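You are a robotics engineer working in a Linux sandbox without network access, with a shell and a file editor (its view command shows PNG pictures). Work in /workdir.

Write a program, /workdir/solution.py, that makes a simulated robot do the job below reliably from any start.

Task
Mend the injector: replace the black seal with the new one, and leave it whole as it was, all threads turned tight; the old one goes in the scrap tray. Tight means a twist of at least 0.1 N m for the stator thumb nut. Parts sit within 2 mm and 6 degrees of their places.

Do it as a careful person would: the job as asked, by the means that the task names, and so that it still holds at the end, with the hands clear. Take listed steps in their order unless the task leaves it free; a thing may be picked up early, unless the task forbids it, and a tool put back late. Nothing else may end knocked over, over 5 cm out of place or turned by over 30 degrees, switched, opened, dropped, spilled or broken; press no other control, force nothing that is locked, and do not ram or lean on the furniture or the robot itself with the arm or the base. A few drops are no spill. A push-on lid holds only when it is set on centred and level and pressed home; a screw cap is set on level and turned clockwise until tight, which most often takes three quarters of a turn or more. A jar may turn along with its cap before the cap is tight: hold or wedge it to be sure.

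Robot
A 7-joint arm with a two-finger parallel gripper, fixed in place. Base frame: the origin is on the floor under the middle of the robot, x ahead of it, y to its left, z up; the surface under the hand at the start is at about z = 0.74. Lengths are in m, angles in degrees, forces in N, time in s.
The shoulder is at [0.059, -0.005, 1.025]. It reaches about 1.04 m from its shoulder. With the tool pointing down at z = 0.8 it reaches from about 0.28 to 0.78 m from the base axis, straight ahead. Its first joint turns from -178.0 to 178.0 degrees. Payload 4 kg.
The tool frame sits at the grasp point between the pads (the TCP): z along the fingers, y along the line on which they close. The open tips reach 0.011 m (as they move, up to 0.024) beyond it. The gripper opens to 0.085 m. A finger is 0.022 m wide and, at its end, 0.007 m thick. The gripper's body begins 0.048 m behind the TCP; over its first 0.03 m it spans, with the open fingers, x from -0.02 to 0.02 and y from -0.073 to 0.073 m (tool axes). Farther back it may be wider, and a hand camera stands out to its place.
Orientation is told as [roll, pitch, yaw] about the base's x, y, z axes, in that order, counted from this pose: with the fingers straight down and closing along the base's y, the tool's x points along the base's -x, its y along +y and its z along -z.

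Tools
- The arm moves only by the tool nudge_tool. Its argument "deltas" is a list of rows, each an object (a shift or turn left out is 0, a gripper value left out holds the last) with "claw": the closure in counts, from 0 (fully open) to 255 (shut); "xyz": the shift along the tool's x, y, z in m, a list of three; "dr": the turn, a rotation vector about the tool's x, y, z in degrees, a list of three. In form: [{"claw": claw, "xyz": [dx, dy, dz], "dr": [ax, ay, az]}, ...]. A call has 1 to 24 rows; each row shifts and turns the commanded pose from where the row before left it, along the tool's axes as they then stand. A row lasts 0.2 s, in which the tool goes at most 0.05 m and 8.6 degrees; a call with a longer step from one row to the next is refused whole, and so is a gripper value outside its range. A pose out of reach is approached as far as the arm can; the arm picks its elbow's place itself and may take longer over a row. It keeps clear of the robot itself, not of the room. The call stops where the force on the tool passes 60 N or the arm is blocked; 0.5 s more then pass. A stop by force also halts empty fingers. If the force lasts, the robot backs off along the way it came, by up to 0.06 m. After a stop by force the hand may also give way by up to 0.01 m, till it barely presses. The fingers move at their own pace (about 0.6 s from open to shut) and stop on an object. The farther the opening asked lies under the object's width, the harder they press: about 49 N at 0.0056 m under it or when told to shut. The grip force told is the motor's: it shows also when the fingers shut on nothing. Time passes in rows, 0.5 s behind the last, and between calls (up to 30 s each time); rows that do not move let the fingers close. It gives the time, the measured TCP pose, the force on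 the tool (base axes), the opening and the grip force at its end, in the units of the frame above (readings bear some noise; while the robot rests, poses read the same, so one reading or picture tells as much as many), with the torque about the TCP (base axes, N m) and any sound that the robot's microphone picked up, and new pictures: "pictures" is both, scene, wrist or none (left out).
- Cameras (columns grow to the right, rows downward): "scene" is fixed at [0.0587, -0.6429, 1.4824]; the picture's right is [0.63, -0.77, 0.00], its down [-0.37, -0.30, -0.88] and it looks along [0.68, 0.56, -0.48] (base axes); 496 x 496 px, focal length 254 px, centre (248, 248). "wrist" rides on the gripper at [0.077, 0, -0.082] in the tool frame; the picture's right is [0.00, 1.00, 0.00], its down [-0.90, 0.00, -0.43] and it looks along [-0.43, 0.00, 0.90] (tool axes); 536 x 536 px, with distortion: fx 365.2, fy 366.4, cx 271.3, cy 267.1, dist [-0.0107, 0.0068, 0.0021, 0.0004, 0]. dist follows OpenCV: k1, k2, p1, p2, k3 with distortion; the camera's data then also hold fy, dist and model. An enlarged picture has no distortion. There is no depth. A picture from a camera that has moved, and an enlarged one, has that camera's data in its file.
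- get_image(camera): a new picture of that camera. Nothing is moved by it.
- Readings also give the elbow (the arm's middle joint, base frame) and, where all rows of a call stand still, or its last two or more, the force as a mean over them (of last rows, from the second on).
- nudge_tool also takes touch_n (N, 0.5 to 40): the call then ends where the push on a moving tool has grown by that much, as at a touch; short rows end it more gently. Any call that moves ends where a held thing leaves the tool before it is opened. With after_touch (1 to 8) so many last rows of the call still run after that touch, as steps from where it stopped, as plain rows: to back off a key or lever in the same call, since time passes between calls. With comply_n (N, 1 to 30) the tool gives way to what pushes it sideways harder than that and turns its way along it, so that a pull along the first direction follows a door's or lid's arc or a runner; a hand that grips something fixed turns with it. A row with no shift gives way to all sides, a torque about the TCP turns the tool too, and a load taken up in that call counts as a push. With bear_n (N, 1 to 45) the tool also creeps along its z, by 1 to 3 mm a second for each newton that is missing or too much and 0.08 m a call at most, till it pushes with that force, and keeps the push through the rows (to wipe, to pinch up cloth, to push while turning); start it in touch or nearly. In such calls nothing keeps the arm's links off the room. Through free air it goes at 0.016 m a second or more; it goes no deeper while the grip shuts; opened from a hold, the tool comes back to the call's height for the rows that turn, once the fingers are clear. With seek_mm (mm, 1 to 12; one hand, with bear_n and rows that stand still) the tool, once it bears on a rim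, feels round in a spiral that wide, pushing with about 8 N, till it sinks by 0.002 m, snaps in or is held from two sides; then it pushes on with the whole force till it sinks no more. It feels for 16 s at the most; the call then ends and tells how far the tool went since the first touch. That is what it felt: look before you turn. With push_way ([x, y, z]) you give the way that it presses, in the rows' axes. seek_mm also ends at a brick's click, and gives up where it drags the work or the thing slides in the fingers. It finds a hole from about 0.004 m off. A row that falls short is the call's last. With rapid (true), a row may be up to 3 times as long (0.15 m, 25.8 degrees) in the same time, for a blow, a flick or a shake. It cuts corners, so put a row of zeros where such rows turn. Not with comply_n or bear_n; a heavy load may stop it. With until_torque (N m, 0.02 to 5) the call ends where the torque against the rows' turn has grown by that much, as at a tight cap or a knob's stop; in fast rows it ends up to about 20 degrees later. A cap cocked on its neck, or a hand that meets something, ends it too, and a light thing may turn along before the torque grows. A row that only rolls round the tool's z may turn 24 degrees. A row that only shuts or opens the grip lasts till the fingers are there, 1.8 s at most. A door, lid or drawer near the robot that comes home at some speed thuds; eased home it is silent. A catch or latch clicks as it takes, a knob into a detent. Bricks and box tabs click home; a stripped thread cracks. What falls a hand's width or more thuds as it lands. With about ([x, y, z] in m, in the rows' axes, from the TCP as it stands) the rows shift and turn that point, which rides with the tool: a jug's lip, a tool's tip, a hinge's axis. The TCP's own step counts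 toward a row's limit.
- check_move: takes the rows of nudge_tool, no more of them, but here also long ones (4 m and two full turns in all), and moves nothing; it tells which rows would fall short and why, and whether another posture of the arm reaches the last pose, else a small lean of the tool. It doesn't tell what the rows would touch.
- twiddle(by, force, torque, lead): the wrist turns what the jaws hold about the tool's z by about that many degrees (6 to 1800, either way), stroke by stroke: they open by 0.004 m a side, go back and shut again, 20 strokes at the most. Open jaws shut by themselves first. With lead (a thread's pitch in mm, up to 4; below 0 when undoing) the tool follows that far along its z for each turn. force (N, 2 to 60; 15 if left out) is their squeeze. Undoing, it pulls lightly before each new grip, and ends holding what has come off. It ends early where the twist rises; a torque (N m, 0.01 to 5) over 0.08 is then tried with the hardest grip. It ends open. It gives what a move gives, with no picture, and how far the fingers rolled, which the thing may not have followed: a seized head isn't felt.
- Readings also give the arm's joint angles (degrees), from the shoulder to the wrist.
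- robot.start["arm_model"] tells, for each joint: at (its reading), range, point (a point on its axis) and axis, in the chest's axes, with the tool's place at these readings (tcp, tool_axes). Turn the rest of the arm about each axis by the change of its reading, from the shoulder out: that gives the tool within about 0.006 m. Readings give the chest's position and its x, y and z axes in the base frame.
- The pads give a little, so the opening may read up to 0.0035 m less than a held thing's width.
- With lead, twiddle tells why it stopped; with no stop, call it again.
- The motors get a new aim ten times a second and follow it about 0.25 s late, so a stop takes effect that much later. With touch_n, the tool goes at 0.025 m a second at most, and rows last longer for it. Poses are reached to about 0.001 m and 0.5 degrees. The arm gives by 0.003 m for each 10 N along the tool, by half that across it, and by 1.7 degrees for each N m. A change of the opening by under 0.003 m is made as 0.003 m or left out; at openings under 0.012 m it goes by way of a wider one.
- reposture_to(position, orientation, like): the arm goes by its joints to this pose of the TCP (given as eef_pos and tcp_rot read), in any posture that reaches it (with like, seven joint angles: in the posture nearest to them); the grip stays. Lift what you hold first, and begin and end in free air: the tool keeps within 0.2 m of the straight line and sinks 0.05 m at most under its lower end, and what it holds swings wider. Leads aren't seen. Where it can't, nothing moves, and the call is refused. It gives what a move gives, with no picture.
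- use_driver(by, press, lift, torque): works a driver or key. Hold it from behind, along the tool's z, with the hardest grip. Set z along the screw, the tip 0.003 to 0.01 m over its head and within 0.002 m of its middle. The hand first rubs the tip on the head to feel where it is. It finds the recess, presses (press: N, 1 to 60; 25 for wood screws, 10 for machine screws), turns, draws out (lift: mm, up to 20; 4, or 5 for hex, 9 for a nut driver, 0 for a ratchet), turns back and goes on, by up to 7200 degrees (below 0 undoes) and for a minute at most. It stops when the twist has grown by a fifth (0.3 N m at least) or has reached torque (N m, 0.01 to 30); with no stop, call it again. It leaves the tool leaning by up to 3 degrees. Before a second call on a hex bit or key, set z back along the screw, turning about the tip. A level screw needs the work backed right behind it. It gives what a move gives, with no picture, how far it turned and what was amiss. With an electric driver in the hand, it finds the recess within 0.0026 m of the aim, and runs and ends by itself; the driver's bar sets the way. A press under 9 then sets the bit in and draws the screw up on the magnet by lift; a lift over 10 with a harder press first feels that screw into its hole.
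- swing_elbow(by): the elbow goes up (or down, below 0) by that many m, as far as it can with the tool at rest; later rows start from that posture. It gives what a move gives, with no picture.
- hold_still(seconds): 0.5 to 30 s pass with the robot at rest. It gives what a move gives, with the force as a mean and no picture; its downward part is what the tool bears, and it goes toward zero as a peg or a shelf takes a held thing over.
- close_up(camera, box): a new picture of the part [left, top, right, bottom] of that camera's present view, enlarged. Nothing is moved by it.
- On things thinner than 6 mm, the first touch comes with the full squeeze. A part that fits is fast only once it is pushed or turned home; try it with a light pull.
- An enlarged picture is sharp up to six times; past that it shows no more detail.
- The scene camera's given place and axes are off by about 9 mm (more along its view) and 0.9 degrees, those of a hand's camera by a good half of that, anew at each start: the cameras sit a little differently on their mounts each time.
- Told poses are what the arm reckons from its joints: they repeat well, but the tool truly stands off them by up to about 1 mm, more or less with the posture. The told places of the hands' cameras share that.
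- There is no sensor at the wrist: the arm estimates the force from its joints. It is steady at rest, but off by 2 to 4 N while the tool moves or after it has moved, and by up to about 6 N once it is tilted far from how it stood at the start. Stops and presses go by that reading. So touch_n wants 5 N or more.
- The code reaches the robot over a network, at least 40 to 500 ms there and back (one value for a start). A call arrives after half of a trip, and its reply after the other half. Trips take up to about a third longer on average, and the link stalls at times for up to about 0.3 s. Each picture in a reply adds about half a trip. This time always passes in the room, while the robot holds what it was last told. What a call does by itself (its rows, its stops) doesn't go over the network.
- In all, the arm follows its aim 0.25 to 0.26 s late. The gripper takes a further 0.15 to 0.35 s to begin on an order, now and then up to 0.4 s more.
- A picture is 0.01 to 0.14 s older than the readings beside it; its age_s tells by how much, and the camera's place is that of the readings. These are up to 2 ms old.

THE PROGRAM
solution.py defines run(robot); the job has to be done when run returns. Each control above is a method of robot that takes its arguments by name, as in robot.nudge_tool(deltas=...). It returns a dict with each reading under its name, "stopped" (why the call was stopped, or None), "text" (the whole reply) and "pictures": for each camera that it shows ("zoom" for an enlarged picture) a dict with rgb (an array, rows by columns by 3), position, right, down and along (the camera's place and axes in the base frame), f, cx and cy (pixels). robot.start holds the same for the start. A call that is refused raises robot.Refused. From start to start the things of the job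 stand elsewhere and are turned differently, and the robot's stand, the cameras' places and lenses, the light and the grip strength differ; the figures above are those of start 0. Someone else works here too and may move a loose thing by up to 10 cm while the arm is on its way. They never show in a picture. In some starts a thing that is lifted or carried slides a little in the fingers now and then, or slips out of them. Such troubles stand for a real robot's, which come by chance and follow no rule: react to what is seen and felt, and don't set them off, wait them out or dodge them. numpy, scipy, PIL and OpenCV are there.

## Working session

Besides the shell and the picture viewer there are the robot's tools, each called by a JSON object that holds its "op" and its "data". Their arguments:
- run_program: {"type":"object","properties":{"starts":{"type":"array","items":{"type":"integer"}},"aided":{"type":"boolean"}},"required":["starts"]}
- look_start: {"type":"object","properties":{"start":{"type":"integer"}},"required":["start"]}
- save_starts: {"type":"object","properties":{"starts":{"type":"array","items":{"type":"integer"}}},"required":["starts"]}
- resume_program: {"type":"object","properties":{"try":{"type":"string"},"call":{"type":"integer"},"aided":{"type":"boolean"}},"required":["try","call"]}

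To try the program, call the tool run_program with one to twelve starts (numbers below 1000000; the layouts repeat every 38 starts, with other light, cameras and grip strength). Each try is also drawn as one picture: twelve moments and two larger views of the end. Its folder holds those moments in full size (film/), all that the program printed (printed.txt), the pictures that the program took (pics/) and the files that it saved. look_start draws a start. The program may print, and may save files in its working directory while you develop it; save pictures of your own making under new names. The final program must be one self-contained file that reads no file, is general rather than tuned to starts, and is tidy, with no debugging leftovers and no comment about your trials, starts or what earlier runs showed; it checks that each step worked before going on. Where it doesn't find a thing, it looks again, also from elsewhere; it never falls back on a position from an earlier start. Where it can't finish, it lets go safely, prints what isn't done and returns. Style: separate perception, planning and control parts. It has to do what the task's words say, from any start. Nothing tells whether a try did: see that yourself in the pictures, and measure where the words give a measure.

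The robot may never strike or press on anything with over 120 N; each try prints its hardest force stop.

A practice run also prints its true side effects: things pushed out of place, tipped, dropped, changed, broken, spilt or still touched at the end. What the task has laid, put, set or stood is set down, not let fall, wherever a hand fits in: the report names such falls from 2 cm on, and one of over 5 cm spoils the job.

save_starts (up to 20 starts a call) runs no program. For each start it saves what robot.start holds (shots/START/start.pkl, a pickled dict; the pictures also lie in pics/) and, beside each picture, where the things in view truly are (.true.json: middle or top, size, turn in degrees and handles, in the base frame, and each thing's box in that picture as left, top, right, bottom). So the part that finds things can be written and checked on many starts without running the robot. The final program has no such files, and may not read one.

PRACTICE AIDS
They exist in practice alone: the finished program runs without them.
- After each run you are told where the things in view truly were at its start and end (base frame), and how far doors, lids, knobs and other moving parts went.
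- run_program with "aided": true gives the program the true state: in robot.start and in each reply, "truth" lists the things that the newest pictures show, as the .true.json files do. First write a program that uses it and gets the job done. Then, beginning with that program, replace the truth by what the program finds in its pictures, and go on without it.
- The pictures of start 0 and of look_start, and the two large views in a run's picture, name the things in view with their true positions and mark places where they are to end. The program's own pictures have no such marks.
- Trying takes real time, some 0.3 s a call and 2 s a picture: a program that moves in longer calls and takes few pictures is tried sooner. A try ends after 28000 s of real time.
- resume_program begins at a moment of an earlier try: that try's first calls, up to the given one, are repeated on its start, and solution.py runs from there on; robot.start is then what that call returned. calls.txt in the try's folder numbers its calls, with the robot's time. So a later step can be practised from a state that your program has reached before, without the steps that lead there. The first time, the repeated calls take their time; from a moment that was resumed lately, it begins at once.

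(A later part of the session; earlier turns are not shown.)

```bash
cd /workdir; cat src/c_*.py src/d_*.py
```

```text
# ======================================================================================
# Perception: the bench and the large things on it
# ======================================================================================

UNSEEN, BARE, DARK, RED, OTHER = range(5)
Slab = namedtuple("Slab", "name colour size floor top")     # heights of its middle and of its edge
VALVE_PLATE = Slab("valve's plate", DARK, mm(130, 100), *mm(22, 22))
SEAL_BOARD = Slab("new seal's board", DARK, mm(90, 90), *mm(8, 8))
SCRAP_TRAY = Slab("scrap tray", RED, mm(110, 90), *mm(4, 28))


def outside_of(slab, pose, points):
    """How far points lie outside a slab's outline; below 0 within it."""
    return (np.abs(place(inverse(pose), points)[..., :2]) - slab.size / 2).max(-1)


def colour_classes(image):
    """Sorts colours into the bench's green, the plates' dark grey, the tray's red and others."""
    red, green, blue = np.moveaxis(image + 4.0, -1, 0)
    bare = (green > 0.985 * red) & (green > 1.22 * blue) & (green > 45)
    level = np.median(green[bare]) if bare.any() else 160.0
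    classes = np.full(green.shape, OTHER, np.uint8)
    classes[(green < 0.55 * level) & (green < 1.3 * blue) & (red < 1.45 * blue)] = DARK
    classes[bare] = BARE
    classes[(red > 1.9 * green) & (red > 1.9 * blue) & (red > 60)] = RED
    return classes


def past_fingers(view, points, gap):
    """Which points the hand's camera sees without the fingers or their load in the way."""
    local = place(inverse(view.told), points)
    sideways, low = local[..., 0] / local[..., 2], local[..., 1] / local[..., 2]
    if gap < FULL_GAP - 5 * MM:
        return low < -0.05
    return (low < 0.115) | ((np.abs(sideways) < 0.26) & (low < 0.55))


class BenchMap:
    """What lies where on the bench; later pictures overwrite earlier ones."""

    def __init__(self, middle=(0.3, 0.15), half=0.85, cell=4 * MM):
        self.grid = Grid(upright(at_height(middle, BENCH_Z)), half, cell)
        self.points = self.grid.points()
        self.classes = np.full(self.points.shape[:2], UNSEEN, np.uint8)

    def add(self, view, gap=None, height=0.010):
        """Enters a picture; for one of the hand's camera, gap tells how the fingers stand."""
        points = self.points + height * UP
        pixels = view.project(points)
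        covered = view.shows(pixels) & (True if gap is None else past_fingers(view, points, gap))
        self.classes[covered] = colour_classes(view.sample(pixels, 0.8)[covered])

    def distance_to(self, point):
        return np.linalg.norm(self.points[..., :2] - point[:2], axis=-1)

    def look_up(self, values, points):
        """What a map of values holds at those points."""
        cells = (points - self.points[0, 0]) / self.grid.cell
        return ndimage.map_coordinates(values, [cells[..., 1], cells[..., 0]], order=0)

    def find(self, slab, near=None, avoid=None, least=0.55):
        """The pose of a rectangle of that colour with bare bench around it, or None."""
        allowed = (self.distance_to(np.zeros(3)) < 0.95) & (self.classes != UNSEEN)
        if near is not None:
            allowed &= self.distance_to(near) < 0.16
        if avoid is not None:
            allowed &= self.distance_to(avoid) > 0.08
        if not allowed.any():
            return None
        count = int(0.11 / self.grid.cell)
        window = tuple(slice(max(0, i.min() - count), i.max() + count) for i in np.nonzero(allowed))
        coloured, bare, other = (1.0 * (self.classes[window] == c) for c in (slab.colour, BARE, OTHER))
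        around = Grid(frame(), count * self.grid.cell, self.grid.cell).local
        best_score, best_pose = least, None
        for yaw in range(0, 90 if slab.size[0] == slab.size[1] else 180, 10):
            outside = outside_of(slab, upright([0, 0, 0], yaw), around)
            inner = (outside < -2 * MM) & (outside > -16 * MM)
            outer = (outside > 4 * MM) & (outside < 18 * MM)
            filled = np.maximum(correlate(coloured + 0.5 * other - 0.5 * bare, inner / inner.sum()), 0)
            score = filled * (0.4 + 0.6 * correlate(bare - coloured, outer / outer.sum())) * allowed[window]
            index = peak(score)
            if score[index] > best_score:
                best_score, best_pose = score[index], upright(self.points[window][index], yaw)
        return best_pose

    def share(self, colour, point, inner, outer):
        """How much of a ring around a point has that colour."""
        distance = self.distance_to(point)
        return np.mean(self.classes[(distance >= inner) & (distance <= outer)] == colour)

    def clearance(self):
        """For each cell, how far it is to anything but bare bench."""
        taken = ndimage.binary_opening(self.classes != BARE, np.ones((2, 2)))
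        return ndimage.distance_transform_edt(~taken) * self.grid.cell

    def spots(self, near, within):
        """Places that cover whatever lies on the bench near a point, small and near things first."""
        taken = ndimage.binary_opening(self.classes > BARE, np.ones((2, 2)))
        labels = ndimage.label(taken)[0]
        area = np.bincount(labels.ravel())[labels] * self.grid.cell ** 2
        cost = self.distance_to(near) + 10 * area
        left = taken & (area < 0.04) & (self.distance_to(near) < within)
        while left.any():
            first = peak(-np.where(left, cost, np.inf))
            spot = self.points[left & (self.distance_to(self.points[first]) < 0.035)].mean(0)
            left &= self.distance_to(spot) > 0.036
            yield spot


# ======================================================================================
# Perception: the parts of the valve
# ======================================================================================

def rim(radius, z, near=False):
    return [Edge(mm(0, 0, z), radius * MM, False, near)]


def circles(radius, z, places, dark=False):
    return [Edge(mm(x, y, z), radius * MM, dark) for x, y in places]


def moved(edges, pose):
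    return [edge._replace(middle=place(pose, edge.middle)) for edge in edges]


# A part's frame lies in the middle of its underside, with x along the line of its two holes.
# face: the edges that show when it is mounted; foot: its lowest point; tips: how high up its
# side the fingertips should end; keyed: whether its turn matters. The stand's frame lies on
# top of the valve's body, with x along the line of the studs.
Part = namedtuple("Part", "name face edges width height foot tips keyed")
STUD_PLACES = [(-21, 0), (21, 0)]
PORT_PLACES = [(5.3, 5.3), (5.3, -5.3), (-5.3, 5.3), (-5.3, -5.3)]

HEAD_FACE = circles(2.0, 18, PORT_PLACES, dark=True) + rim(12.0, 18) + rim(27.5, 15)
RING_FACE = rim(10.1, 18) + rim(27.5, 18)
SEAL_FACE = circles(2.0, 9, [(-8, 0), (8, 0)], dark=True) + rim(12.5, 9)
NUT_FACE = rim(2.84, 22)
NUT_FOOT = rim(2.84, 21) + rim(3.9, 22) + rim(5.5, 22)
BODY_FACE = rim(27.0, 0) + rim(27.5, -0.5)
ROTOR_FACE = rim(11.2, 6) + rim(12.2, 5.4) + circles(0.6, 11, [(0, -8), (0, 8)])
STUD_FACE = rim(1.5, 8) + rim(2.5, 7)

HEAD = Part("stator head", HEAD_FACE, HEAD_FACE + circles(3.0, 15, STUD_PLACES) + rim(27.5, 0, True),
            *mm(55, 18, -3, 3), True)
RING = Part("stator ring", RING_FACE, RING_FACE + circles(3.0, 18, STUD_PLACES) + rim(27.5, 0, True),
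            *mm(55, 18, 0, 3), True)
NEW_SEAL = Part("new seal", SEAL_FACE, SEAL_FACE + rim(12.5, 0, True), *mm(25, 9, 0, -3), True)
OLD_SEAL = NEW_SEAL._replace(name="black seal", tips=-2 * MM)
NUT = Part("thumb nut", NUT_FACE, NUT_FACE + rim(8.5, 21) + rim(5.5, 0, True), *mm(17, 22, 0, 2), False)
KNURL = mm(0, 0, 16)

BODY_Z = BENCH_Z + 62 * MM
PEDESTAL_Z = BENCH_Z + 15 * MM
ROTOR_HEIGHT, PIN_TOP, STUD_TOP, VALVE_TOP = mm(6, 11, 41, 55)


def footing(part, pose):
    """The point under a part's middle that is as low as the part reaches."""
    ends = place(pose, [part.foot * UP, part.height * UP])
    return at_height(ends.mean(0), ends[:, 2].min() - part.width / 2 * np.hypot(*pose[2, :2]))


def fallen(pose):
    return tilt_of(pose) > 45


class Item:
    """One part: its seat in the stand's frame, and where it is now."""

    def __init__(self, part, seat, entry, mounted=True):
        self.part, self.seat, self.mounted = part, seat, mounted
        self.entry = entry - seat[2, 3]     # how far it slides over its pins or studs
        self.pose = None                    # where it was last seen lying loose
        self.parked = None                  # where it was last set down
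        self.held = None                    # its pose in the tool's frame while it is carried
        self.balked = []                    # the tool's yaws at which the fingers did not get to it
        self.undone = 0.0                   # how far a nut is turned back from tight


class World:
    """What is known of the bench and the things of the job."""

    def __init__(self):
        self.bench = BenchMap()
        self.stand = self.tray = self.board = None
        self.old_seal = Item(OLD_SEAL, upright(ROTOR_HEIGHT * UP, 90), PIN_TOP)
        self.new_seal = Item(NEW_SEAL, self.old_seal.seat, PIN_TOP, mounted=False)
        self.ring = Item(RING, frame(), STUD_TOP)
        self.head = Item(HEAD, frame(mm(0, 0, 18)), STUD_TOP)
        self.nuts = [Item(NUT, frame(mm(x, y, 33)), STUD_TOP) for x, y in STUD_PLACES]
        self.items = [self.old_seal, self.new_seal, self.ring, self.head] + self.nuts

    @property
    def carried(self):
        return next((item for item in self.items if item.held is not None), None)

    def seat_of(self, item):
        return self.stand @ item.seat

    def slabs(self):
        return [(VALVE_PLATE, self.stand), (SEAL_BOARD, self.board), (SCRAP_TRAY, self.tray)]

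    def ground(self, point):
        """The point of the bench, of a plate or of the tray's floor that lies under a point."""
        floors = [slab.floor for slab, pose in self.slabs() if outside_of(slab, pose, point) < 3 * MM]
        return at_height(point, BENCH_Z + max(floors, default=0.0))

    def loose_items(self, but):
        return [item for item in self.items
                if item is not but and item.pose is not None and not item.mounted and item.held is None]

    def is_another(self, item, pose):
        """Whether something seen at a pose lies where another part is known to be."""
        others = ([(other.part, other.pose) for other in self.loose_items(but=item)]
                  + [(NUT, self.seat_of(nut)) for nut in self.nuts if nut.mounted])
        return any(apart(footing(item.part, pose), footing(part, at)) < 0.6 * part.width for part, at in others)

    def stud_faces(self):
        return [NUT_FACE if nut.mounted else STUD_FACE for nut in self.nuts]

    def valve_edges(self):
        """The edges that the valve shows from above, as it is assembled now."""
        stack = [item for item in (self.old_seal, self.new_seal, self.ring, self.head) if item.mounted]
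        edges = moved(stack[-1].part.face, stack[-1].seat) if stack else ROTOR_FACE
        studs = [moved(face, nut.seat)[0] for face, nut in zip(self.stud_faces(), self.nuts)]
        return edges + ([] if self.ring.mounted else BODY_FACE) + studs


def locate(view, edges, guesses, spread, freedom=STANDING, yaw_spread=0, least=0.33):
    """The pose of a thing with those edges near one of the guesses, or None if the picture doesn't show it."""
    guesses = np.reshape(guesses, (-1, 4, 4))
    cell = max(0.25 * MM, spread / 120, 0.9 * view.pixel_size(origin(guesses[0])))
    yaws = np.arange(-yaw_spread, yaw_spread + 0.1, 3.0)
    tries = [search_edges(view, edges, guess, spread, yaws, cell) for guess in guesses]
    pose, score = max(tries, key=lambda found: found[1])
    fit = fit_edges(view, edges, pose, freedom * [1, 1, 1, 1, 1, yaw_spread > 0], max(0.8 * MM, 2 * cell))
    support = max(fit.support.mean(), fit.support[[not edge.near for edge in edges]].mean())
    return fit.pose if score > least and support > 0.52 else None


def locate_stand(view, world, guess, spread, yaw_spread):
    """The stand's pose; the studs have the last word, since the parts on them have some play."""
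    stand = locate(view, world.valve_edges(), guess, spread, SLIDING, yaw_spread)
    if stand is None:
        return None
    studs = []
    for face, nut in zip(world.stud_faces(), world.nuts):
        pose, score = search_edges(view, face, stand @ nut.seat, 1.5 * MM, [0], 0.1 * MM)
        if score < 0.35:
            return stand
        studs.append(origin(fit_edges(view, face, pose, SLIDING * [1, 1, 0, 0, 0, 0], 0.3 * MM).pose))
    if abs(apart(*studs) - apart(*STUD_PLACES) * MM) > 0.6 * MM:
        return stand
    return upright(at_height(np.mean(studs, axis=0), stand[2, 3]), azimuth(studs[1] - studs[0]))


def locate_loose(view, world, part, guess, spread, yaw_spread):
    """The pose of a part on level ground near the guess, or None. A nut may be on its head or side."""
    ground = world.ground(footing(part, guess))
    heights = [BENCH_Z, ground[2]] + [guess[2, 3] + part.foot] * part.keyed
    guesses = [upright(at_height(ground, z - part.foot), yaw_of(guess)) for z in np.unique(np.round(heights, 3))]
    if part.keyed:
        return locate(view, part.edges, guesses, spread, STANDING, yaw_spread, 0.45)
    pose = locate(view, NUT_FOOT, guesses, spread, SLIDING, least=0.6)
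    if pose is not None:
        pose = pose @ frame(NUT.height * UP, turn([180, 0, 0]))
    else:
        pose = locate(view, NUT.edges, guesses, spread, SLIDING, least=0.6)
    if pose is None:
        pose = locate_lying_nut(view, ground + NUT.width / 2 * UP, spread + 6 * MM)
    if pose is None:
        return None
    sight, foot = origin(pose) - origin(view.pose), footing(NUT, pose)
    return shifted(pose, sight / sight[2] * (world.ground(foot)[2] - foot[2]))


def slides_of(tool, held):
    """Poses that a nut may have slid into between the pads."""
    middle = place(held, KNURL)
    return [tool @ frame(middle + depth * UP, turn([0, tilt, 0])) @ shifted(held, -middle)
            for tilt in range(-45, 46, 15) for depth in mm(-18, -9, 0, 9)]


def locate_lying_nut(view, point, spread):
    """The pose of a nut on its side, with the knurl's middle near a point, or None.

    It shows from above by the arcs at the ends of neck and knurl, and by stripes along its axis.
    """
    grid = Grid(upright(point), spread + 20 * MM, 0.3 * MM)
    directions = edge_directions(gradients(*grid.paint(view)))
    allowed = np.linalg.norm(grid.local, axis=-1) <= spread
    grain = ndimage.gaussian_filter(directions, 3 * MM / grid.cell)[allowed]
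    stripe_yaws = np.degrees(np.angle(-grain[np.abs(grain) > 0.45])) / 2
    ways = np.array([heading(angle) for angle in np.linspace(115, 245, 33)])
    ends = [(5.5, 0), (5.5, 10), (8.5, 10.5), (8.5, 21.5)]
    sides = [(5.5, 3), (5.5, 7), (8.5, 13), (8.5, 15), (8.5, 17), (8.5, 19)]
    points = np.vstack([radius * ways + z * UP for radius, z in ends + sides]) * MM
    tangents = np.vstack([np.cross(UP, ways)] * len(ends) + [np.tile(UP, (len(ways), 1))] * len(sides))
    best_score, best_pose = 0.45, None
    for yaw in range(0, 360, 5):
        if not (np.abs(wrap(stripe_yaws - yaw, 180)) < 4).any():
            continue
        pose = frame(axes=turn([0, 0, yaw]) @ turn([0, 90, 0])) @ frame(-KNURL)
        score = allowed * stroke_scores(view, grid, directions, place(pose, points), tangents @ pose[:3, :3].T)
        index = peak(score)
        if score[index] > best_score:
            best_score, best_pose = score[index], shifted(pose, grid.point(index))
    return best_pose


def calibrate_camera(sightings):
    """The true place of the camera on its mount, from views of the stand.

    Each sighting is a view and the stand's pose as fitted in it. Returns the correction
    to the told camera pose, the stand's pose, and the largest remaining miss.
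    """
    marks = mm([25, 0, 33], [-25, 0, 33], [0, 25, 33], [0, -25, 33])
    first = sightings[0][1]
    seen = [(view.told, place(inverse(view.pose) @ pose, marks)) for view, pose in sightings]

    def unpack(x):
        return frame(x[:3] * MM, turn(x[3:6])), upright(origin(first) + x[6:9] * MM, yaw_of(first) + x[9])

    def misses(x):
        correction, stand = unpack(x)
        return np.array([place(told @ correction, local) - place(stand, marks) for told, local in seen]) / MM

    def costs(x):
        return np.r_[misses(x).ravel() / 0.3, x[:3] / 6, x[3:6] / 0.6, (unpack(x)[1][2, 3] - BODY_Z) / (0.7 * MM)]

    best = least_squares(costs, np.zeros(10)).x
    return *unpack(best), np.abs(misses(best)).max() * MM
```

```bash
cd /workdir; cat src/e_*.py src/f_*.py
```

```text
# ======================================================================================
# Planning
# ======================================================================================

SHOULDER = np.array([0.059, -0.005, 1.025])
ARM_SPAN = 0.7345
HAND_LENGTH = 0.3095
FINGER_HALF_WIDTH = 11 * MM
CLEAR_Z = BODY_Z + VALVE_TOP + 16 * MM
MOST_TWIST = 165.0
RIGHTING_PITCH = 60.0
FINGER_ROOM = 14 * MM
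VALVE_RADIUS = 30 * MM


def tip_reach(gap):
    """How far the fingertips reach beyond the TCP at an opening."""
    return np.sqrt(0.0571 ** 2 - (0.0376 - (FULL_GAP - gap) / 2) ** 2) - 0.0331


def easy_yaw(point):
    """The tool's yaw that leaves the wrist in the middle of its range."""
    return azimuth(point - SHOULDER) + 180


def twist_of(pose):
    """How far a tool pose is turned from the easy yaw."""
    return wrap(tool_angles(pose)[2] - easy_yaw(origin(pose)))


def grip_yaw(world, item, pose):
    """The tool's yaw that closes the fingers along a part's holes, easy here and at its seat."""
    def strain(quarter):
        return max(abs(wrap(yaw_of(p) + quarter - easy_yaw(origin(p)))) for p in (pose, world.seat_of(item)))

    return yaw_of(pose) + min((90, -90), key=strain) if item.part.keyed else easy_yaw(origin(pose))


def safe_height(world):
    """The TCP's height at which the fingers and their load pass over the valve."""
    item = world.carried
    return CLEAR_Z + max(tip_reach(0.0), 0.0 if item is None else item.held[2, 3] - item.part.foot)


def within_reach(pose, spare=4 * MM):
    """A tool pose, leant about the fingertips just as far as the arm needs to get there."""
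    pivot = place(pose, [0, 0, 18 * MM])
    axis = heading(easy_yaw(pivot) + 90)
    for lean in np.arange(0, 50, 0.1):
        leant = frame(pivot, turn(lean * axis)) @ shifted(pose, -pivot)
        if np.linalg.norm(place(leant, [0, 0, -HAND_LENGTH]) - SHOULDER) < ARM_SPAN - spare:
            return leant
    raise Trouble("a place is out of reach")


def viewpoint(point, yaw, z, ahead):
    """An upright tool pose at height z, with a point that far towards the camera's side."""
    return within_reach(tool_pose(at_height(point + ahead * heading(yaw), z), yaw), 10 * MM)


def overlook(point, distance, inward=0.0):
    """A tool pose whose camera looks straight down on a point from that distance."""
    yaw = easy_yaw(point)
    leaning = tool_pose([0, 0, 0], yaw, 25)
    camera = point + distance * UP + inward * heading(yaw)
    return within_reach(shifted(leaning, camera - place(leaning, CAMERA_MOUNT)), 20 * MM)


def above_floor(tool, width, floor):
    """A tool pose, raised if need be so that the closed fingertips stay clear of a level."""
    corners = [[x, y, tip_reach(width)] for x in (-FINGER_HALF_WIDTH, FINGER_HALF_WIDTH)
               for y in (-width / 2, width / 2)]
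    return shifted(tool, max(0.0, floor + 1 * MM - place(tool, corners)[:, 2].min()) * UP)


def grip_pose(part, pose, yaw):
    """The tool's pose to grip a part from above. The fingers may reach past a seal on its rotor or pedestal."""
    tool = within_reach(tool_pose(origin(pose) + (part.tips + tip_reach(part.width)) * UP, yaw), 6 * MM)
    raised = pose[2, 3] > PEDESTAL_Z - 3.5 * MM
    return above_floor(tool, part.width, pose[2, 3] + part.foot - raised * ROTOR_HEIGHT)


def on_valve(pose):
    return pose[2, 3] > BODY_Z - 0.012


def crowding(world, item, tool, gap):
    """How far the open hand comes too close to what stands around a loose part."""
    sections = [(11 * MM, gap / 2, tip_reach(gap)), (11 * MM, gap / 2 + 7 * MM, tip_reach(gap)),
                (11 * MM, gap / 2 + 12 * MM, -0.01), (0.02, gap / 2 + 0.03, -0.048), (0.038, 0.045, -0.078)]
    outline = [[a * x, b * y, z] for x, y, z in sections for a in (-1, 0, 1) for b in (-1, 0, 1) if a or b]
    points = place(tool, outline + [[0.09, y, -0.07] for y in (-0.045, 0, 0.045)])

    def from_column(middle, radius):
        return np.linalg.norm(points[:, :2] - middle[:2], axis=1) - radius

    obstacles = [(from_column(origin(world.stand), VALVE_RADIUS), BODY_Z + VALVE_TOP)]
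    obstacles += [(from_column(origin(other.pose), other.part.width / 2), other.pose[2, 3] + other.part.height)
                  for other in world.loose_items(but=item)]
    for slab, pose in world.slabs():
        outside = outside_of(slab, pose, points)
        obstacles.append((outside if slab.floor == slab.top else np.abs(outside + 2 * MM) - 2 * MM, BENCH_Z + slab.top))
    return max(np.where(points[:, 2] < top - 1 * MM, 5 * MM - distance, 0).max(initial=0) for distance, top in obstacles)


def near_viewpoint(world, item):
    top = place(item.pose, item.part.height * UP)
    return viewpoint(top, grip_yaw(world, item, item.pose), top[2] + 0.055, 0.02)


def awkward(world, item):
    """Whether a loose part can't be gripped in the way that it has to be put on."""
    if on_valve(item.pose):
        return False
    tools = [near_viewpoint(world, item), grip_pose(item.part, item.pose, grip_yaw(world, item, item.pose))]
    return (fallen(item.pose) or len(item.balked) > 1
            or any(crowding(world, item, tool, item.part.width + FINGER_ROOM) > 0 for tool in tools))


def side_grip(item, yaw, pitch, aside=0.0):
    """A tool pose with a loose part between the fingertips, and how wide the part is that way."""
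    part, ground = item.part, footing(item.part, item.pose)
    rims = [(part.width / 2, z) for z in (part.foot, part.height)] if part.keyed else mm([5.5, 0], [8.5, 10], [8.5, 22])
    outline = place(item.pose, [radius * heading(angle) + z * UP for radius, z in rims for angle in range(0, 360, 30)])
    middle, closing = ground + 7 * MM * UP if part.keyed else place(item.pose, KNURL), heading(yaw + 90)
    across = (outline - middle) @ closing
    width = np.ptp(across)
    tool = tool_pose([0, 0, 0], yaw, pitch)
    on_pad = [aside - 5.5 * MM * pitch / RIGHTING_PITCH, 0, tip_reach(width) - 5.5 * MM]
    tool = shifted(tool, middle + (across.min() + width / 2) * closing - place(tool, on_pad))
    return above_floor(within_reach(tool, 6 * MM), width, ground[2]), width


def fetching_grip(world, item):
    """The tool's pose and opening to grip a part that lies awkwardly.

    A fallen nut is first gripped from above, to be parked with its knurl towards the robot. There it is
    gripped with the hand tipped forward, so that tipping the hand back stands it up.
    """
    where = footing(item.part, item.pose)
    easy = easy_yaw(where)
    wish = wrap(azimuth(item.pose[:3, 2]) - easy) if abs(tilt_of(item.pose) - 90) < 45 else 0.0
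    at_parking = item.parked is not None and apart(where, item.parked) < 0.04
    if fallen(item.pose) and at_parking and abs(wish) < 25 and not item.balked:
        tool, width = side_grip(item, easy + wish, RIGHTING_PITCH)
        return tool, width + FINGER_ROOM
    choices = []
    for change, pitch, aside in product(range(-180, 180, 15), (0, -20, 20), mm(0, -4, 4, -8, 8)):
        twist = np.clip(wrap(wish + change), -MOST_TWIST, MOST_TWIST)
        tool, width = side_grip(item, easy + twist, pitch, aside)
        gap = width + 0.7 * FINGER_ROOM
        cost = (10 * crowding(world, item, tool, gap) + abs(aside) + 2 * (width - item.part.width)) / MM
        cost += abs(change) / 30 + abs(pitch) / 4 + 60 * sum(abs(wrap(easy + twist - yaw, 180)) < 35 for yaw in item.balked)
        choices.append((cost, tool, gap))
    return min(choices, key=lambda choice: choice[0])[1:]


def lean_of(tool):
    return 180 - tilt_of(tool)


def holding_pose(held, position, yaw):
    """The tool's pose, at about that yaw, that brings a held part upright to a position."""
    tool = inverse(held)
    return upright(position, yaw - tool_angles(tool)[2]) @ tool


def resting_pose(item, point, yaw):
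    """The tool's pose that has the carried part squarely on the ground: a nut on an end or on its side."""
    pitch = np.degrees(np.arctan2(item.held[0, 2], -item.held[2, 2])) * (abs(item.held[1, 2]) < 0.9)
    tool = tool_pose(point, yaw, np.clip(pitch, -10, 10) if item.part.keyed else wrap(pitch - 8, 90) + 8)
    return shifted(tool, point - footing(item.part, tool @ item.held))


def parking_spot(world, item):
    """A bare, well reachable place on the bench near the valve. At a nut's, the hand has room to tip."""
    bench, valve = world.bench, origin(world.stand)
    room = bench.clearance()
    for other in world.loose_items(but=item):
        room = np.minimum(room, bench.distance_to(origin(other.pose)) - other.part.width / 2 - 0.008)
    reach, way = bench.distance_to(SHOULDER), bench.distance_to(valve)
    cost = way + 2 * np.maximum(0.09 - room, 0) + 1.5 * np.maximum(np.abs(reach - 0.53) - 0.09, 0)
    cost[(room < 0.06) | (way < 0.15) | (reach < 0.34) | (reach > 0.68)] = np.inf
    if not item.part.keyed:
        cost += 10 * np.maximum(np.abs(reach - 0.53) - 0.015, 0)
        for along in (-0.2, -0.13, -0.06, 0.06, 0.11):
            under_hand = bench.points + (bench.points - SHOULDER) * (along / np.maximum(reach, 0.1))[..., None]
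            cost += 10 * np.maximum(0.14 - np.linalg.norm((under_hand - valve)[..., :2], axis=-1), 0)
            cost += (along > -0.15) * np.maximum(0.06 - bench.look_up(room, under_hand), 0)
    index = peak(-cost)
    if np.isinf(cost[index]):
        raise Trouble("no free place on the bench")
    return bench.points[index]


# ======================================================================================
# Control: the arm and its camera
# ======================================================================================

ROWS_PER_CALL = 24
TURN_PER_ROW = 8.0
ROLL_PER_ROW = 23.8


def claw_row(gap):
    return {"claw": int(np.clip(round(255 * (1 - gap / FULL_GAP)), 0, 255))}


def plunge_row(depth):
    return {"xyz": [0.0, 0.0, float(depth)]}


class Arm:
    """Moves the tool and keeps track of the pose that is commanded."""

    def __init__(self, robot):
        self.robot = robot
        self.adopt(robot.start)

    def adopt(self, reading):
        self.reading = reading
        self.aim = self.pose

    @property
    def pose(self):
        roll, pitch, yaw = self.reading["tcp_rot"]
        return tool_pose(self.reading["eef_pos"], yaw, pitch, roll)

    @property
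    def gap(self):
        return self.reading["finger_gap"]

    @property
    def twist(self):
        """How far the tool is turned from the easy yaw, counted the way the wrist went."""
        wrist = self.reading["joint angles"][6]
        return wrist + wrap(twist_of(self.aim) - wrist)

    def send(self, rows, **options):
        """Runs the rows; tells whether the touch or torque that was asked for ended them."""
        for first in range(0, len(rows), ROWS_PER_CALL):
            batch = rows[first:first + ROWS_PER_CALL]
            start = self.aim
            self.reading = self.robot.nudge_tool(deltas=batch, **options)
            for row in batch:
                self.aim = self.aim @ frame(row.get("xyz", [0, 0, 0]), turn(row.get("dr", [0, 0, 0])))
            stopped = self.reading["stopped"] or ""
            way = origin(self.aim) - origin(start)
            if "row's line" in stopped and np.linalg.norm(way) > 0.1 * MM:
                done = (origin(self.pose) - origin(start)) @ way / (way @ way)
                self.aim = shifted(self.aim, (done - 1) * way)
            elif stopped or any(key.startswith("out of reach") for key in self.reading):
                self.aim = self.pose
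                if not stopped:
                    return False
            if "left the tool" in stopped:
                raise Slipped("a part slipped from the fingers")
            if stopped and "asked" not in stopped:
                raise Trouble("the arm was " + stopped)
            if stopped:
                return True
        return False

    def rows_to(self, target, step):
        """Rows to a pose, swinging round the shoulder and keeping the wrist within its range."""
        start, end = origin(self.aim) - SHOULDER, origin(target) - SHOULDER
        swing = wrap(azimuth(end) - azimuth(start))
        shift = turn([0, 0, -swing]) @ end - start
        angles = tool_angles(self.aim)
        change = tool_angles(target) - angles
        change[2] = twist_of(target) - self.twist + swing
        length = np.hypot(np.linalg.norm(shift), np.radians(swing) * max(apart(start, UP), apart(end, UP)))
        count = int(np.ceil(max(length / step, np.abs(change).sum() / TURN_PER_ROW, 1)))
        rows, last = [], self.aim
        for share in np.arange(1, count + 1) / count:
            roll, pitch, yaw = angles + share * change
            position = SHOULDER + turn([0, 0, share * swing]) @ (start + share * shift)
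            pose = within_reach(tool_pose(position, yaw, pitch, roll), 2 * MM)
            hop = inverse(last) @ pose
            rows.append({"xyz": origin(hop).tolist(),
                         "dr": Rotation.from_matrix(hop[:3, :3]).as_rotvec(degrees=True).tolist()})
            last = pose
        return rows

    def roll_rows(self, twist, about=None):
        """Rows that roll the tool to that twist of the wrist, about its z or a parallel through a point."""
        angle = self.twist - twist
        count = max(1, int(np.ceil(abs(angle) / (ROLL_PER_ROW if about is None else TURN_PER_ROW))))
        row = {"dr": [0.0, 0.0, angle / count]}
        if about is not None:
            row["xyz"] = (about - turn(row["dr"]) @ about).tolist()
        return [row] * count

    def move(self, target, step=0.03, gap=None, **options):
        rows = self.rows_to(target, step)
        if gap is not None:
            rows[0].update(claw_row(gap))
        return self.send(rows, **options)

    def rise(self, distance, step=0.02, **options):
        return self.move(shifted(self.aim, distance * UP), step, **options)

    def lower(self, distance, force):
        """Goes straight down by at most that distance; tells whether it touched something."""
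        return self.rise(-distance, 0.004, touch_n=force)

    def travel(self, target, height, gap=None):
        """Goes to a pose by way of a safe height."""
        if self.aim[2, 3] < height - 2 * MM:
            self.rise(height - self.aim[2, 3])
        over = shifted(target, max(0.0, height - target[2, 3]) * UP)
        self.move(over, gap=gap)
        if over[2, 3] > target[2, 3] + 0.1 * MM and self.move(target, 0.02, touch_n=12):
            raise Trouble("something is in the hand's way")

    def settle(self, target, tolerance):
        """Corrects the command until the tool stands at the target, in free air."""
        for _ in range(7):
            miss = origin(target) - origin(self.pose)
            askew = Rotation.from_matrix(target[:3, :3] @ self.pose[:3, :3].T).as_rotvec(degrees=True)
            if np.hypot(*miss[:2]) < tolerance and abs(miss[2]) < 1 * MM and np.linalg.norm(askew) < 0.9:
                return
            if np.linalg.norm(miss) > 12 * MM:
                break
            gain = 1.0 if np.linalg.norm(miss) > 2 * MM else 0.6
            axes = turn(0.6 * askew * (np.linalg.norm(askew) > 0.6)) @ self.aim[:3, :3]
            self.move(frame(origin(self.aim) + gain * miss, axes), 0.01)
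        if np.linalg.norm(origin(target) - origin(self.pose)) > 2 * MM:
            raise Trouble("the arm does not get to its place")

    def grip(self, gap):
        self.send([claw_row(gap)])

    def holds(self, part):
        widest = np.hypot(part.width, part.height) + 1 * MM
        return part.width - 8 * MM < self.gap < widest and self.reading["grasp_force"] > 10

    def rest(self):
        self.adopt(self.robot.hold_still(seconds=1))

    def twiddle(self, **options):
        """Turns what is between the fingers; returns why that ended."""
        self.adopt(self.robot.twiddle(**options))
        return self.reading["stopped"] or ""

    def untwist(self):
        """Brings the arm into a plain posture, with the camera on the far side of the hand."""
        yaw = easy_yaw(origin(self.pose))
        target = tool_pose(at_height(SHOULDER - 0.42 * heading(yaw), 1.08), yaw, 25)
        try:
            self.adopt(self.robot.reposture_to(position=origin(target).tolist(),
                                               orientation=tool_angles(target).tolist(),
                                               like=[wrap(yaw - 180), 15, 0, 85, 0, 55, 0]))
        except self.robot.Refused:
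            self.move(target)


class Camera:
    """Takes pictures with the hand's camera, in the same frame as the arm's readings."""

    def __init__(self, robot, arm):
        self.robot, self.arm = robot, arm
        self.correction = np.eye(4)
        self.lens = View(robot.start["pictures"]["wrist"])
        self.mount = frame(CAMERA_MOUNT, (inverse(arm.pose) @ self.lens.told)[:3, :3])
        self.offsets = []

    def view_of(self, picture):
        self.offsets.append(picture["position"] - place(self.arm.pose, CAMERA_MOUNT))
        return View(picture, self.correction, np.median(self.offsets[-15:], axis=0))

    def wide(self):
        return self.view_of(self.robot.get_image(camera="wrist")["pictures"]["wrist"])

    def zoom(self, point, size):
        """An enlarged view of a square of that size around a point."""
        pose = self.arm.pose @ self.mount @ self.correction
        height, width = self.lens.rgb.shape[:2]
        depth = max((point - origin(pose)) @ pose[:3, 2], 0.05)
        half = np.clip(self.lens.focal[0] * size / 2 / depth, width / 12, min(width, height) / 2)
        u, v = np.clip(self.lens.project(point, pose), half, [width - half, height - half])
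        box = [int(u - half), int(v - half), int(u + half), int(v + half)]
        return self.view_of(self.robot.close_up(camera="wrist", box=box)["pictures"]["zoom"])

    def tool_in(self, view):
        """The tool's pose at the moment of a picture."""
        pose = self.arm.pose
        return shifted(pose, origin(view.told) - place(pose, CAMERA_MOUNT))
```

```bash
cd /workdir; cat src/g_*.py src/h_*.py
```

```text
# ======================================================================================
# Control: looking
# ======================================================================================

SWEEP = [0.6 * heading(angle) for angle in (30, 65, 100, -5, -40, 135, -75)]
FACING = -80.0      # about the turn from its bearing at which a thing faces the robot
STUD_LEVELS = mm(0, 7, 14, 21, 28, 35, 42)


class Eyes:
    """Finds the things of the job, bringing the hand's camera to where it can see them."""

    def __init__(self, robot, arm, world):
        self.arm, self.world = arm, world
        self.camera = Camera(robot, arm)
        self.scene = View(robot.start["pictures"]["scene"])

    def map_bench(self):
        self.world.bench.add(self.camera.wide(), self.arm.gap)

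    def overlook(self, point):
        """Maps the bench around a point from high up."""
        gap = None if self.world.carried else FULL_GAP
        self.arm.travel(overlook(at_height(point, BENCH_Z), 0.44, 0.09), 1.0, gap)
        self.map_bench()

    def hover(self, point, yaw, ahead, gap=None):
        """Goes to the safe height, with a point that far towards the camera's side."""
        height = safe_height(self.world)
        self.arm.travel(viewpoint(point, yaw, height, ahead), height, gap)

    def find_slab(self, slab, hint, avoid=None):
        """The pose of a plate or tray, looked for at the hint first and then all over the bench."""
        for point in ([] if hint is None else [origin(hint)]) + SWEEP:
            self.overlook(point)
            pose = self.world.bench.find(slab, avoid=avoid)
            if pose is not None and apart(origin(pose), point) > 0.09:
                self.overlook(origin(pose))
                pose = self.world.bench.find(slab, origin(pose), avoid)
            if pose is not None:
                return pose
        raise Trouble("the %s is not to be seen" % slab.name)

    def survey(self):
        """Finds the tray, the valve and the new seal's board."""
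        world = self.world
        glimpse = BenchMap(cell=6 * MM)
        glimpse.add(self.scene)
        self.arm.untwist()
        world.tray = self.find_slab(SCRAP_TRAY, glimpse.find(SCRAP_TRAY, least=0.3))
        plate = world.bench.find(VALVE_PLATE)
        self.find_plate(glimpse.find(VALVE_PLATE, least=0.3) if plate is None else plate)
        board = world.bench.find(SEAL_BOARD, avoid=origin(world.stand))
        if board is None:
            board = self.find_slab(SEAL_BOARD, None, origin(world.stand))
        world.board = board
        world.new_seal.pose = upright(at_height(origin(board), PEDESTAL_Z), azimuth(origin(board)) + FACING + 90)
        self.calibrate()

    def find_plate(self, hint):
        """Fixes the stand's pose roughly, by its base plate."""
        world, plate = self.world, self.find_slab(VALVE_PLATE, hint)
        before = world.stand
        if before is None:
            before = upright(BODY_Z * UP, azimuth(origin(plate)) + FACING)
        yaw = yaw_of(before) + wrap(yaw_of(plate) - yaw_of(before), 180)
        world.stand = upright(at_height(origin(plate), before[2, 3]), yaw)

    def calibrate(self):
        """Looks at the valve from four sides, which tells how the camera sits on the hand."""
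        world, stand, sightings = self.world, self.world.stand, []
        for swing in (None, 80, 0, -80):
            top = place(stand, 43 * MM * UP)
            if swing is None:
                self.arm.travel(overlook(top, 0.17), safe_height(world))
                view = self.camera.zoom(top, 0.12)
                stand = locate(view, world.valve_edges(), levels(stand, mm(-8, 0, 8)), 0.025, FLOATING, 24)
            else:
                self.arm.move(viewpoint(top, easy_yaw(top) + swing, safe_height(world) + 0.012, 0.035))
                view = self.camera.zoom(top, 0.09)
                stand = locate(view, world.valve_edges(), stand, 0.014, FLOATING, 6)
            if stand is None:
                raise Trouble("the valve is not on its plate")
            sightings.append((view, stand))
            stand = upright(place(stand, 33 * MM * UP) - 33 * MM * UP, yaw_of(stand))
        correction, stand, miss = calibrate_camera(sightings)
        if miss > 1 * MM:
            raise Trouble("the views of the valve disagree")
        self.camera.correction, world.stand = correction, stand

    def view_valve(self, yaw, ahead, size, gap=None):
        top = place(self.world.stand, 25 * MM * UP)
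        self.hover(top, yaw, ahead, gap)
        return self.camera.zoom(top, size)

    def see_valve(self, yaw, gap=None):
        """Fixes the stand's pose anew, with the tool turned as for the work to come."""
        world = self.world
        stand = locate_stand(self.view_valve(yaw, 0.055, 0.085, gap), world, world.stand, 6 * MM, 6)
        if stand is not None:
            world.stand = stand
            return
        self.find_plate(world.stand)
        for twist in (0, 70, -70):
            view = self.view_valve(easy_yaw(origin(world.stand)) + twist, 0.06, 0.13)
            stand = locate_stand(view, world, world.stand, 0.025, 24)
            if stand is not None:
                world.stand = stand
                raise Trouble("the valve had to be found again")
        raise Trouble("the valve does not look as it should")

    def sits(self, item):
        """Whether a part lies level on its seat."""
        seat = self.world.seat_of(item)
        view = self.view_valve(grip_yaw(self.world, item, seat), 0.035, 0.08)
        pose = locate(view, item.part.face, seat, 3 * MM, FLOATING, 6 * item.part.keyed)
        if pose is None:
            return False
        middle = item.part.height * UP
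        off = place(inverse(seat) @ pose, middle) - middle
        return np.hypot(*off[:2]) < 2.5 * MM and abs(off[2]) < 3.5 * MM and tilt_of(pose) < 6

    def note(self, item, pose):
        """Takes a sighting as the part's pose, unless it is none or shows another part."""
        if pose is None or self.world.is_another(item, pose):
            return False
        item.pose = pose
        return True

    def see_on_valve(self, item):
        """Looks for a part that rests on the valve, on its seat or off it; tells whether it is there."""
        part, seat = item.part, self.world.seat_of(item)
        if self.sits(item):
            item.mounted = True
            return True
        view = self.camera.zoom(place(self.world.stand, STUD_TOP * UP), 0.12)
        guesses = levels(seat, STUD_LEVELS[STUD_LEVELS < item.entry + 7 * MM])
        return self.note(item, locate(view, part.edges, guesses, 0.025, FLOATING, 90 * part.keyed, 0.5))

    def see_loose(self, item, spread, yaw_spread):
        """Looks from where the hand stands for a part near its last place; tells whether it is there."""
        part = item.part
        view = self.camera.zoom(place(item.pose, part.height / 2 * UP), part.width + 2 * spread + 0.02)
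        return self.note(item, locate_loose(view, self.world, part, item.pose, spread, yaw_spread))

    def see_closely(self, item, spread, yaw_spread):
        """Goes over a part's last place and looks for it; one that has fallen over is seen from straight above."""
        world, part = self.world, item.part
        if not fallen(item.pose):
            self.hover(origin(item.pose), grip_yaw(world, item, item.pose), 0.04, part.width + 0.014)
            if not self.see_loose(item, spread, yaw_spread):
                return False
        if fallen(item.pose):
            self.arm.travel(overlook(footing(part, item.pose), 0.27), safe_height(world), part.width + 0.014)
            return self.see_loose(item, spread, yaw_spread)
        return True

    def see_at(self, item, spot, yaw):
        """Looks from high up for a part around a spot; tells whether it is there."""
        part = item.part
        guess = upright(self.world.ground(spot) - part.foot * UP, yaw)
        view = self.camera.zoom(place(guess, part.height / 2 * UP), part.width + 0.1)
        pose = locate_loose(view, self.world, part, guess, 0.04, 90)
        return pose is not None and apart(origin(pose), origin(self.world.stand)) > 0.03 and self.note(item, pose)

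    def find(self, item):
        """Finds a part that is neither mounted nor carried: where it was last, else all around."""
        world, last = self.world, item.pose
        if apart(origin(last), origin(world.stand)) < 0.05:
            if self.see_on_valve(item):
                return
        elif self.see_closely(item, 0.035, 90):
            return
        bearing = azimuth(origin(last))
        for aside in (0 * UP, -0.13 * heading(bearing), 0.15 * heading(bearing + 70), 0.15 * heading(bearing - 70)):
            self.overlook(origin(last) + aside)
            for spot in list(world.bench.spots(origin(last) + aside, 0.3))[:25]:
                if self.see_at(item, spot, yaw_of(last)):
                    if self.see_closely(item, 0.02, 9):
                        return
                    self.overlook(origin(last) + aside)
        item.pose = last
        raise Trouble("the %s is not to be seen" % item.part.name)

    def see_held(self, item):
        """Measures how the carried part sits in the fingers; tells whether it is still as it was gripped."""
        part = item.part
        if lean_of(item.held) > 20:
            return False
        middle = place(self.arm.pose @ item.held, 0.6 * part.height * UP)
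        view = self.camera.zoom(middle, part.width + 0.024)
        tool = self.camera.tool_in(view)
        pose = locate(view, part.edges, tool @ item.held, 6 * MM, FLOATING, 12 * part.keyed)
        if pose is None and not part.keyed:
            pose = locate(self.camera.zoom(middle, 0.07), part.edges, slides_of(tool, item.held), 0.016, FLOATING)
        if pose is None:
            return False
        item.held = inverse(tool) @ pose
        slide = origin(item.held) - (tip_reach(part.width) + part.tips) * UP
        return np.linalg.norm(slide) < 6 * MM and lean_of(item.held) < (12 if part.keyed else 5)

    def ground_is(self, colour, point, radius, yaw):
        """Whether the ground around a point has that colour throughout."""
        self.hover(point, yaw, 0.06)
        self.map_bench()
        return self.world.bench.share(colour, point, 0.0, radius) > 0.97

    def lies_in_tray(self, item):
        """Whether a seal shows as a dark disc on the tray's red."""
        point, bench = origin(item.pose), self.world.bench
        self.hover(point, tool_angles(self.arm.aim)[2], 0.06)
        self.map_bench()
        return bench.share(RED, point, 0.0, 0.008) < 0.3 and bench.share(RED, point, 0.019, 0.027) > 0.6


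# ======================================================================================
# Control: handling
# ======================================================================================

NUT_GAP = 25 * MM
NUT_RAISE = 4 * MM          # keeps the fingertips above the boss of the head
STROKE = 300.0
THREAD_LEAD = 0.9 * MM
THREAD_START = 5.8 * MM     # a nut's height over its seat where it meets the thread
PULL = 4 * MM               # the arm's give turns this into a light pull
TIGHT_TORQUE = 0.2
FEELERS = [np.zeros(3)] + [1.2 * MM * heading(angle) for angle in (0, 180, 60, 240, 120, 300)]


class Hands:
    """Takes parts off, sets them down and puts them on."""

    def __init__(self, arm, eyes, world):
        self.arm, self.eyes, self.world = arm, eyes, world

    def reach_for(self, part, target, gap, height):
        """Brings the open fingers down around a part, by way of that height."""
        arm = self.arm
        over = within_reach(shifted(target, (part.height - part.tips + 4 * MM) * UP))
        arm.travel(over, height, gap)
        arm.settle(over, 0.5 * MM)
        if arm.move(target, 0.004, touch_n=9):
            if arm.pose[2, 3] > target[2, 3] + part.height / 2:
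                raise Trouble("the fingers met something on their way to the " + part.name)
            target = shifted(target, (arm.pose[2, 3] - target[2, 3] + 1 * MM) * UP)
        arm.settle(target, 0.5 * MM)

    def draw_up(self, item, pose, distance):
        """Lifts the gripped part straight up from that pose; tells whether it came along freely."""
        arm, mounted = self.arm, item.mounted
        item.held = inverse(arm.pose) @ pose
        item.mounted, item.pose = False, pose
        start = arm.aim
        if arm.rise(distance, 0.004, touch_n=15):
            arm.move(start, 0.004, touch_n=20)
            item.mounted, item.held = mounted, None
            return False
        arm.rise(max(0.0, safe_height(self.world) - arm.aim[2, 3]))
        if not arm.holds(item.part):
            raise Slipped("the %s slipped from the fingers" % item.part.name)
        self.eyes.see_held(item)
        return True

    def grasp(self, item, pose, target, gap, height, distance):
        """Grips a part with the tool at the target, and lifts it, gently over the first distance."""
        part = item.part
        item.balked.append(tool_angles(target)[2])
        self.reach_for(part, target, gap, height)
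        item.balked.clear()
        self.arm.grip(0.0)
        if not self.arm.holds(part):
            raise Trouble("the fingers missed the " + part.name)
        if not self.draw_up(item, pose, distance):
            raise Trouble("the %s sticks" % part.name)

    def let_go(self, item):
        self.arm.grip(self.arm.gap + FINGER_ROOM)
        item.held = None
        self.arm.rise(0.015, 0.005)

    def pick_up(self, item):
        """Takes a part that has just been found standing loose."""
        arm, world, gap = self.arm, self.world, item.part.width + FINGER_ROOM
        if not on_valve(item.pose):
            arm.travel(near_viewpoint(world, item), safe_height(world), gap)
            if not self.eyes.see_loose(item, 6 * MM, 9) or fallen(item.pose):
                raise Trouble("the %s is not where it was" % item.part.name)
        target = grip_pose(item.part, item.pose, grip_yaw(world, item, item.pose))
        self.grasp(item, item.pose, target, gap, arm.aim[2, 3], item.entry if on_valve(item.pose) else 0.012)

    def fetch(self, item):
        """Takes a part that lies awkwardly, and sets it down in a better way."""
        self.grasp(item, item.pose, *fetching_grip(self.world, item), safe_height(self.world), 0.012)
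        self.park(item)

    def lift_off(self, item):
        """Lifts a part off its pins or studs."""
        world, gap = self.world, item.part.width + FINGER_ROOM
        self.eyes.see_valve(grip_yaw(world, item, world.seat_of(item)), gap)
        seat = world.seat_of(item)
        target = grip_pose(item.part, seat, grip_yaw(world, item, seat))
        self.grasp(item, seat, target, gap, safe_height(world), item.entry + 4 * MM)

    def set_down(self, item, point, yaw):
        """Lowers the carried part onto the ground at a point, by touch, and lets go."""
        arm = self.arm
        arm.travel(within_reach(shifted(resting_pose(item, point, yaw), 0.04 * UP)), arm.aim[2, 3])
        settled = self.eyes.see_held(item)
        target = resting_pose(item, point, yaw)
        arm.travel(within_reach(shifted(target, (0.01 if settled else 0.025) * UP)), arm.aim[2, 3])
        for force in (6, 10):
            touched = arm.lower(arm.aim[2, 3] - target[2, 3] + 0.025, force)
            if touched and arm.pose[2, 3] < target[2, 3] + 2 * MM:
                break
        if not touched:
            raise Trouble("the %s found no footing" % item.part.name)
        pose = arm.pose @ item.held
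        item.parked = at_height(footing(item.part, pose), point[2])
        item.pose = upright(item.parked - item.part.foot * UP, yaw_of(pose))
        self.let_go(item)

    def park(self, item):
        """Sets the carried part down on a free place of the bench."""
        twist = np.clip(self.arm.twist, -100, 100) * item.part.keyed
        for _ in range(5):
            spot = parking_spot(self.world, item)
            if self.eyes.ground_is(BARE, spot, 0.05, easy_yaw(spot) + twist):
                return self.set_down(item, spot, easy_yaw(spot) + twist)
        raise Trouble("no free place on the bench")

    def lay_in_tray(self, item):
        world = self.world
        if not self.eyes.ground_is(RED, origin(world.tray), 0.03, easy_yaw(origin(world.tray))):
            world.tray = self.eyes.find_slab(SCRAP_TRAY, world.tray)
            raise Trouble("the tray had to be found again")
        self.set_down(item, world.ground(origin(world.tray)), easy_yaw(origin(world.tray)))

    def fitting_pose(self, item):
        """The tool's pose that has the carried part on its seat."""
        seat = self.world.seat_of(item)
        if item.part.keyed:
            return seat @ inverse(item.held)
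        return holding_pose(item.held, origin(seat) + THREAD_START * UP, easy_yaw(origin(seat)) + MOST_TWIST)

    def insert(self, item):
        """Lowers the carried part over its pins or studs; tells whether it went all the way."""
        arm, keyed = self.arm, item.part.keyed
        self.eyes.see_valve(tool_angles(self.fitting_pose(item))[2])
        over = item.entry + 3 * MM - (0.0 if keyed else THREAD_START)
        for offset in FEELERS:
            arm.travel(within_reach(shifted(self.fitting_pose(item), (over + 3 * MM) * UP)), arm.aim[2, 3])
            if not self.eyes.see_held(item):
                return False
            target = shifted(self.fitting_pose(item), offset)
            arm.settle(within_reach(shifted(target, over * UP)), 0.25 * MM)
            for force in (9, 15) if keyed else (6,):
                arm.lower(arm.aim[2, 3] - target[2, 3] + 6 * MM, force)
                if arm.pose[2, 3] < target[2, 3] + (2.5 if keyed else 1.4) * MM:
                    return True
            arm.rise(target[2, 3] + over + 3 * MM - arm.aim[2, 3], 0.005)
        return False

    def press_home(self, item):
        """Pushes an inserted part onto its seat and lets go."""
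        self.arm.lower(0.016, 20)
        item.pose = self.world.seat_of(item)
        self.let_go(item)

    def nut_grip(self, nut, yaw):
        return shifted(grip_pose(NUT, self.world.seat_of(nut), yaw), NUT_RAISE * UP)

    def reach_for_nut(self, nut):
        yaw = easy_yaw(origin(self.world.seat_of(nut)))
        self.eyes.see_valve(yaw, NUT_GAP)
        self.reach_for(NUT, self.nut_grip(nut, yaw), NUT_GAP, safe_height(self.world))

    def regrip_nut(self, twist, depth=0.0):
        """Opens the fingers, rolls the wrist to that twist and grips the nut again, that much deeper."""
        self.arm.send([plunge_row(depth), claw_row(NUT_GAP)] + self.arm.roll_rows(twist) + [claw_row(0.0)])
        if not self.arm.holds(NUT):
            raise Trouble("the fingers missed the thumb nut")

    def turn_nut(self, nut, twist, about=None):
        """Turns the gripped nut until the wrist has that twist; tells whether it stopped earlier."""
        before = self.arm.twist
        stopped = self.arm.send(self.arm.roll_rows(twist, about), until_torque=0.3)
        nut.undone += self.arm.twist - before
        return stopped

    def unscrew(self, nut):
        """Undoes a nut, pulling lightly, until it follows the hand; then lifts it."""
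        arm = self.arm
        self.reach_for_nut(nut)
        for stroke in range(14):
            self.regrip_nut(-STROKE / 2, PULL if stroke else 0.0)
            before = arm.pose[2, 3]
            arm.send([plunge_row(-PULL)] + arm.roll_rows(STROKE / 2))
            nut.undone = min(nut.undone + STROKE, 360 * THREAD_START / THREAD_LEAD)
            risen = arm.pose[2, 3] - before
            pose = upright(origin(self.world.seat_of(nut)) + (THREAD_START + risen - 1 * MM) * UP)
            if risen > 0.6 * PULL and self.draw_up(nut, pose, 0.01):
                return
        raise Trouble("the thumb nut does not come off")

    def start_thread(self, nut):
        """Turns an inserted nut by nearly a turn; tells whether the thread then holds it."""
        arm, held = self.arm, nut.held
        nut.mounted, nut.held = True, None
        arm.send([plunge_row(3 * MM)])
        self.turn_nut(nut, -MOST_TWIST, origin(held))
        before = arm.pose[2, 3]
        arm.send([plunge_row(-3 * MM - PULL)])
        if arm.pose[2, 3] > before + PULL / 2:
            nut.mounted, nut.held = False, held
            return False
        arm.send([plunge_row(PULL), claw_row(NUT_GAP)])
        return True

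    def screw_home(self, nut):
        """Runs down the nut that is between the fingers and turns it tight; tells whether it went all the way."""
        arm = self.arm
        target = self.nut_grip(nut, tool_angles(arm.aim)[2])
        arm.move(target, 0.004, touch_n=9)
        arm.settle(target, 0.5 * MM)
        while nut.undone > 1.5 * STROKE:
            self.regrip_nut(STROKE / 2)
            if self.turn_nut(nut, -STROKE / 2):
                break
        arm.send([claw_row(NUT_GAP)] + arm.roll_rows(60))
        for _ in range(3):
            stopped = arm.twiddle(by=1080, torque=TIGHT_TORQUE, lead=THREAD_LEAD / MM)
            nut.undone -= arm.reading["fingers rolled"]
            if stopped:
                break
        arm.rise(0.015, 0.005)
        if "rose to the torque" not in stopped:
            raise Trouble("the thumb nut does not get tight")
        return nut.undone < 2.5 * STROKE

    def recover(self):
        """Backs out after a step has failed, and notes a part that has left the fingers."""
        arm, item = self.arm, self.world.carried
        arm.rest()
        if item is not None and not arm.holds(item.part):
            pose = arm.pose @ item.held
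            item.pose = upright(self.world.ground(origin(pose)) - item.part.foot * UP, yaw_of(pose))
            item.held = None
        if self.world.carried is None and arm.reading["grasp_force"] > 2:
            arm.grip(arm.gap + 0.01)
        arm.rise(max(0.0, safe_height(self.world) - arm.aim[2, 3]), 0.01, touch_n=15)
```

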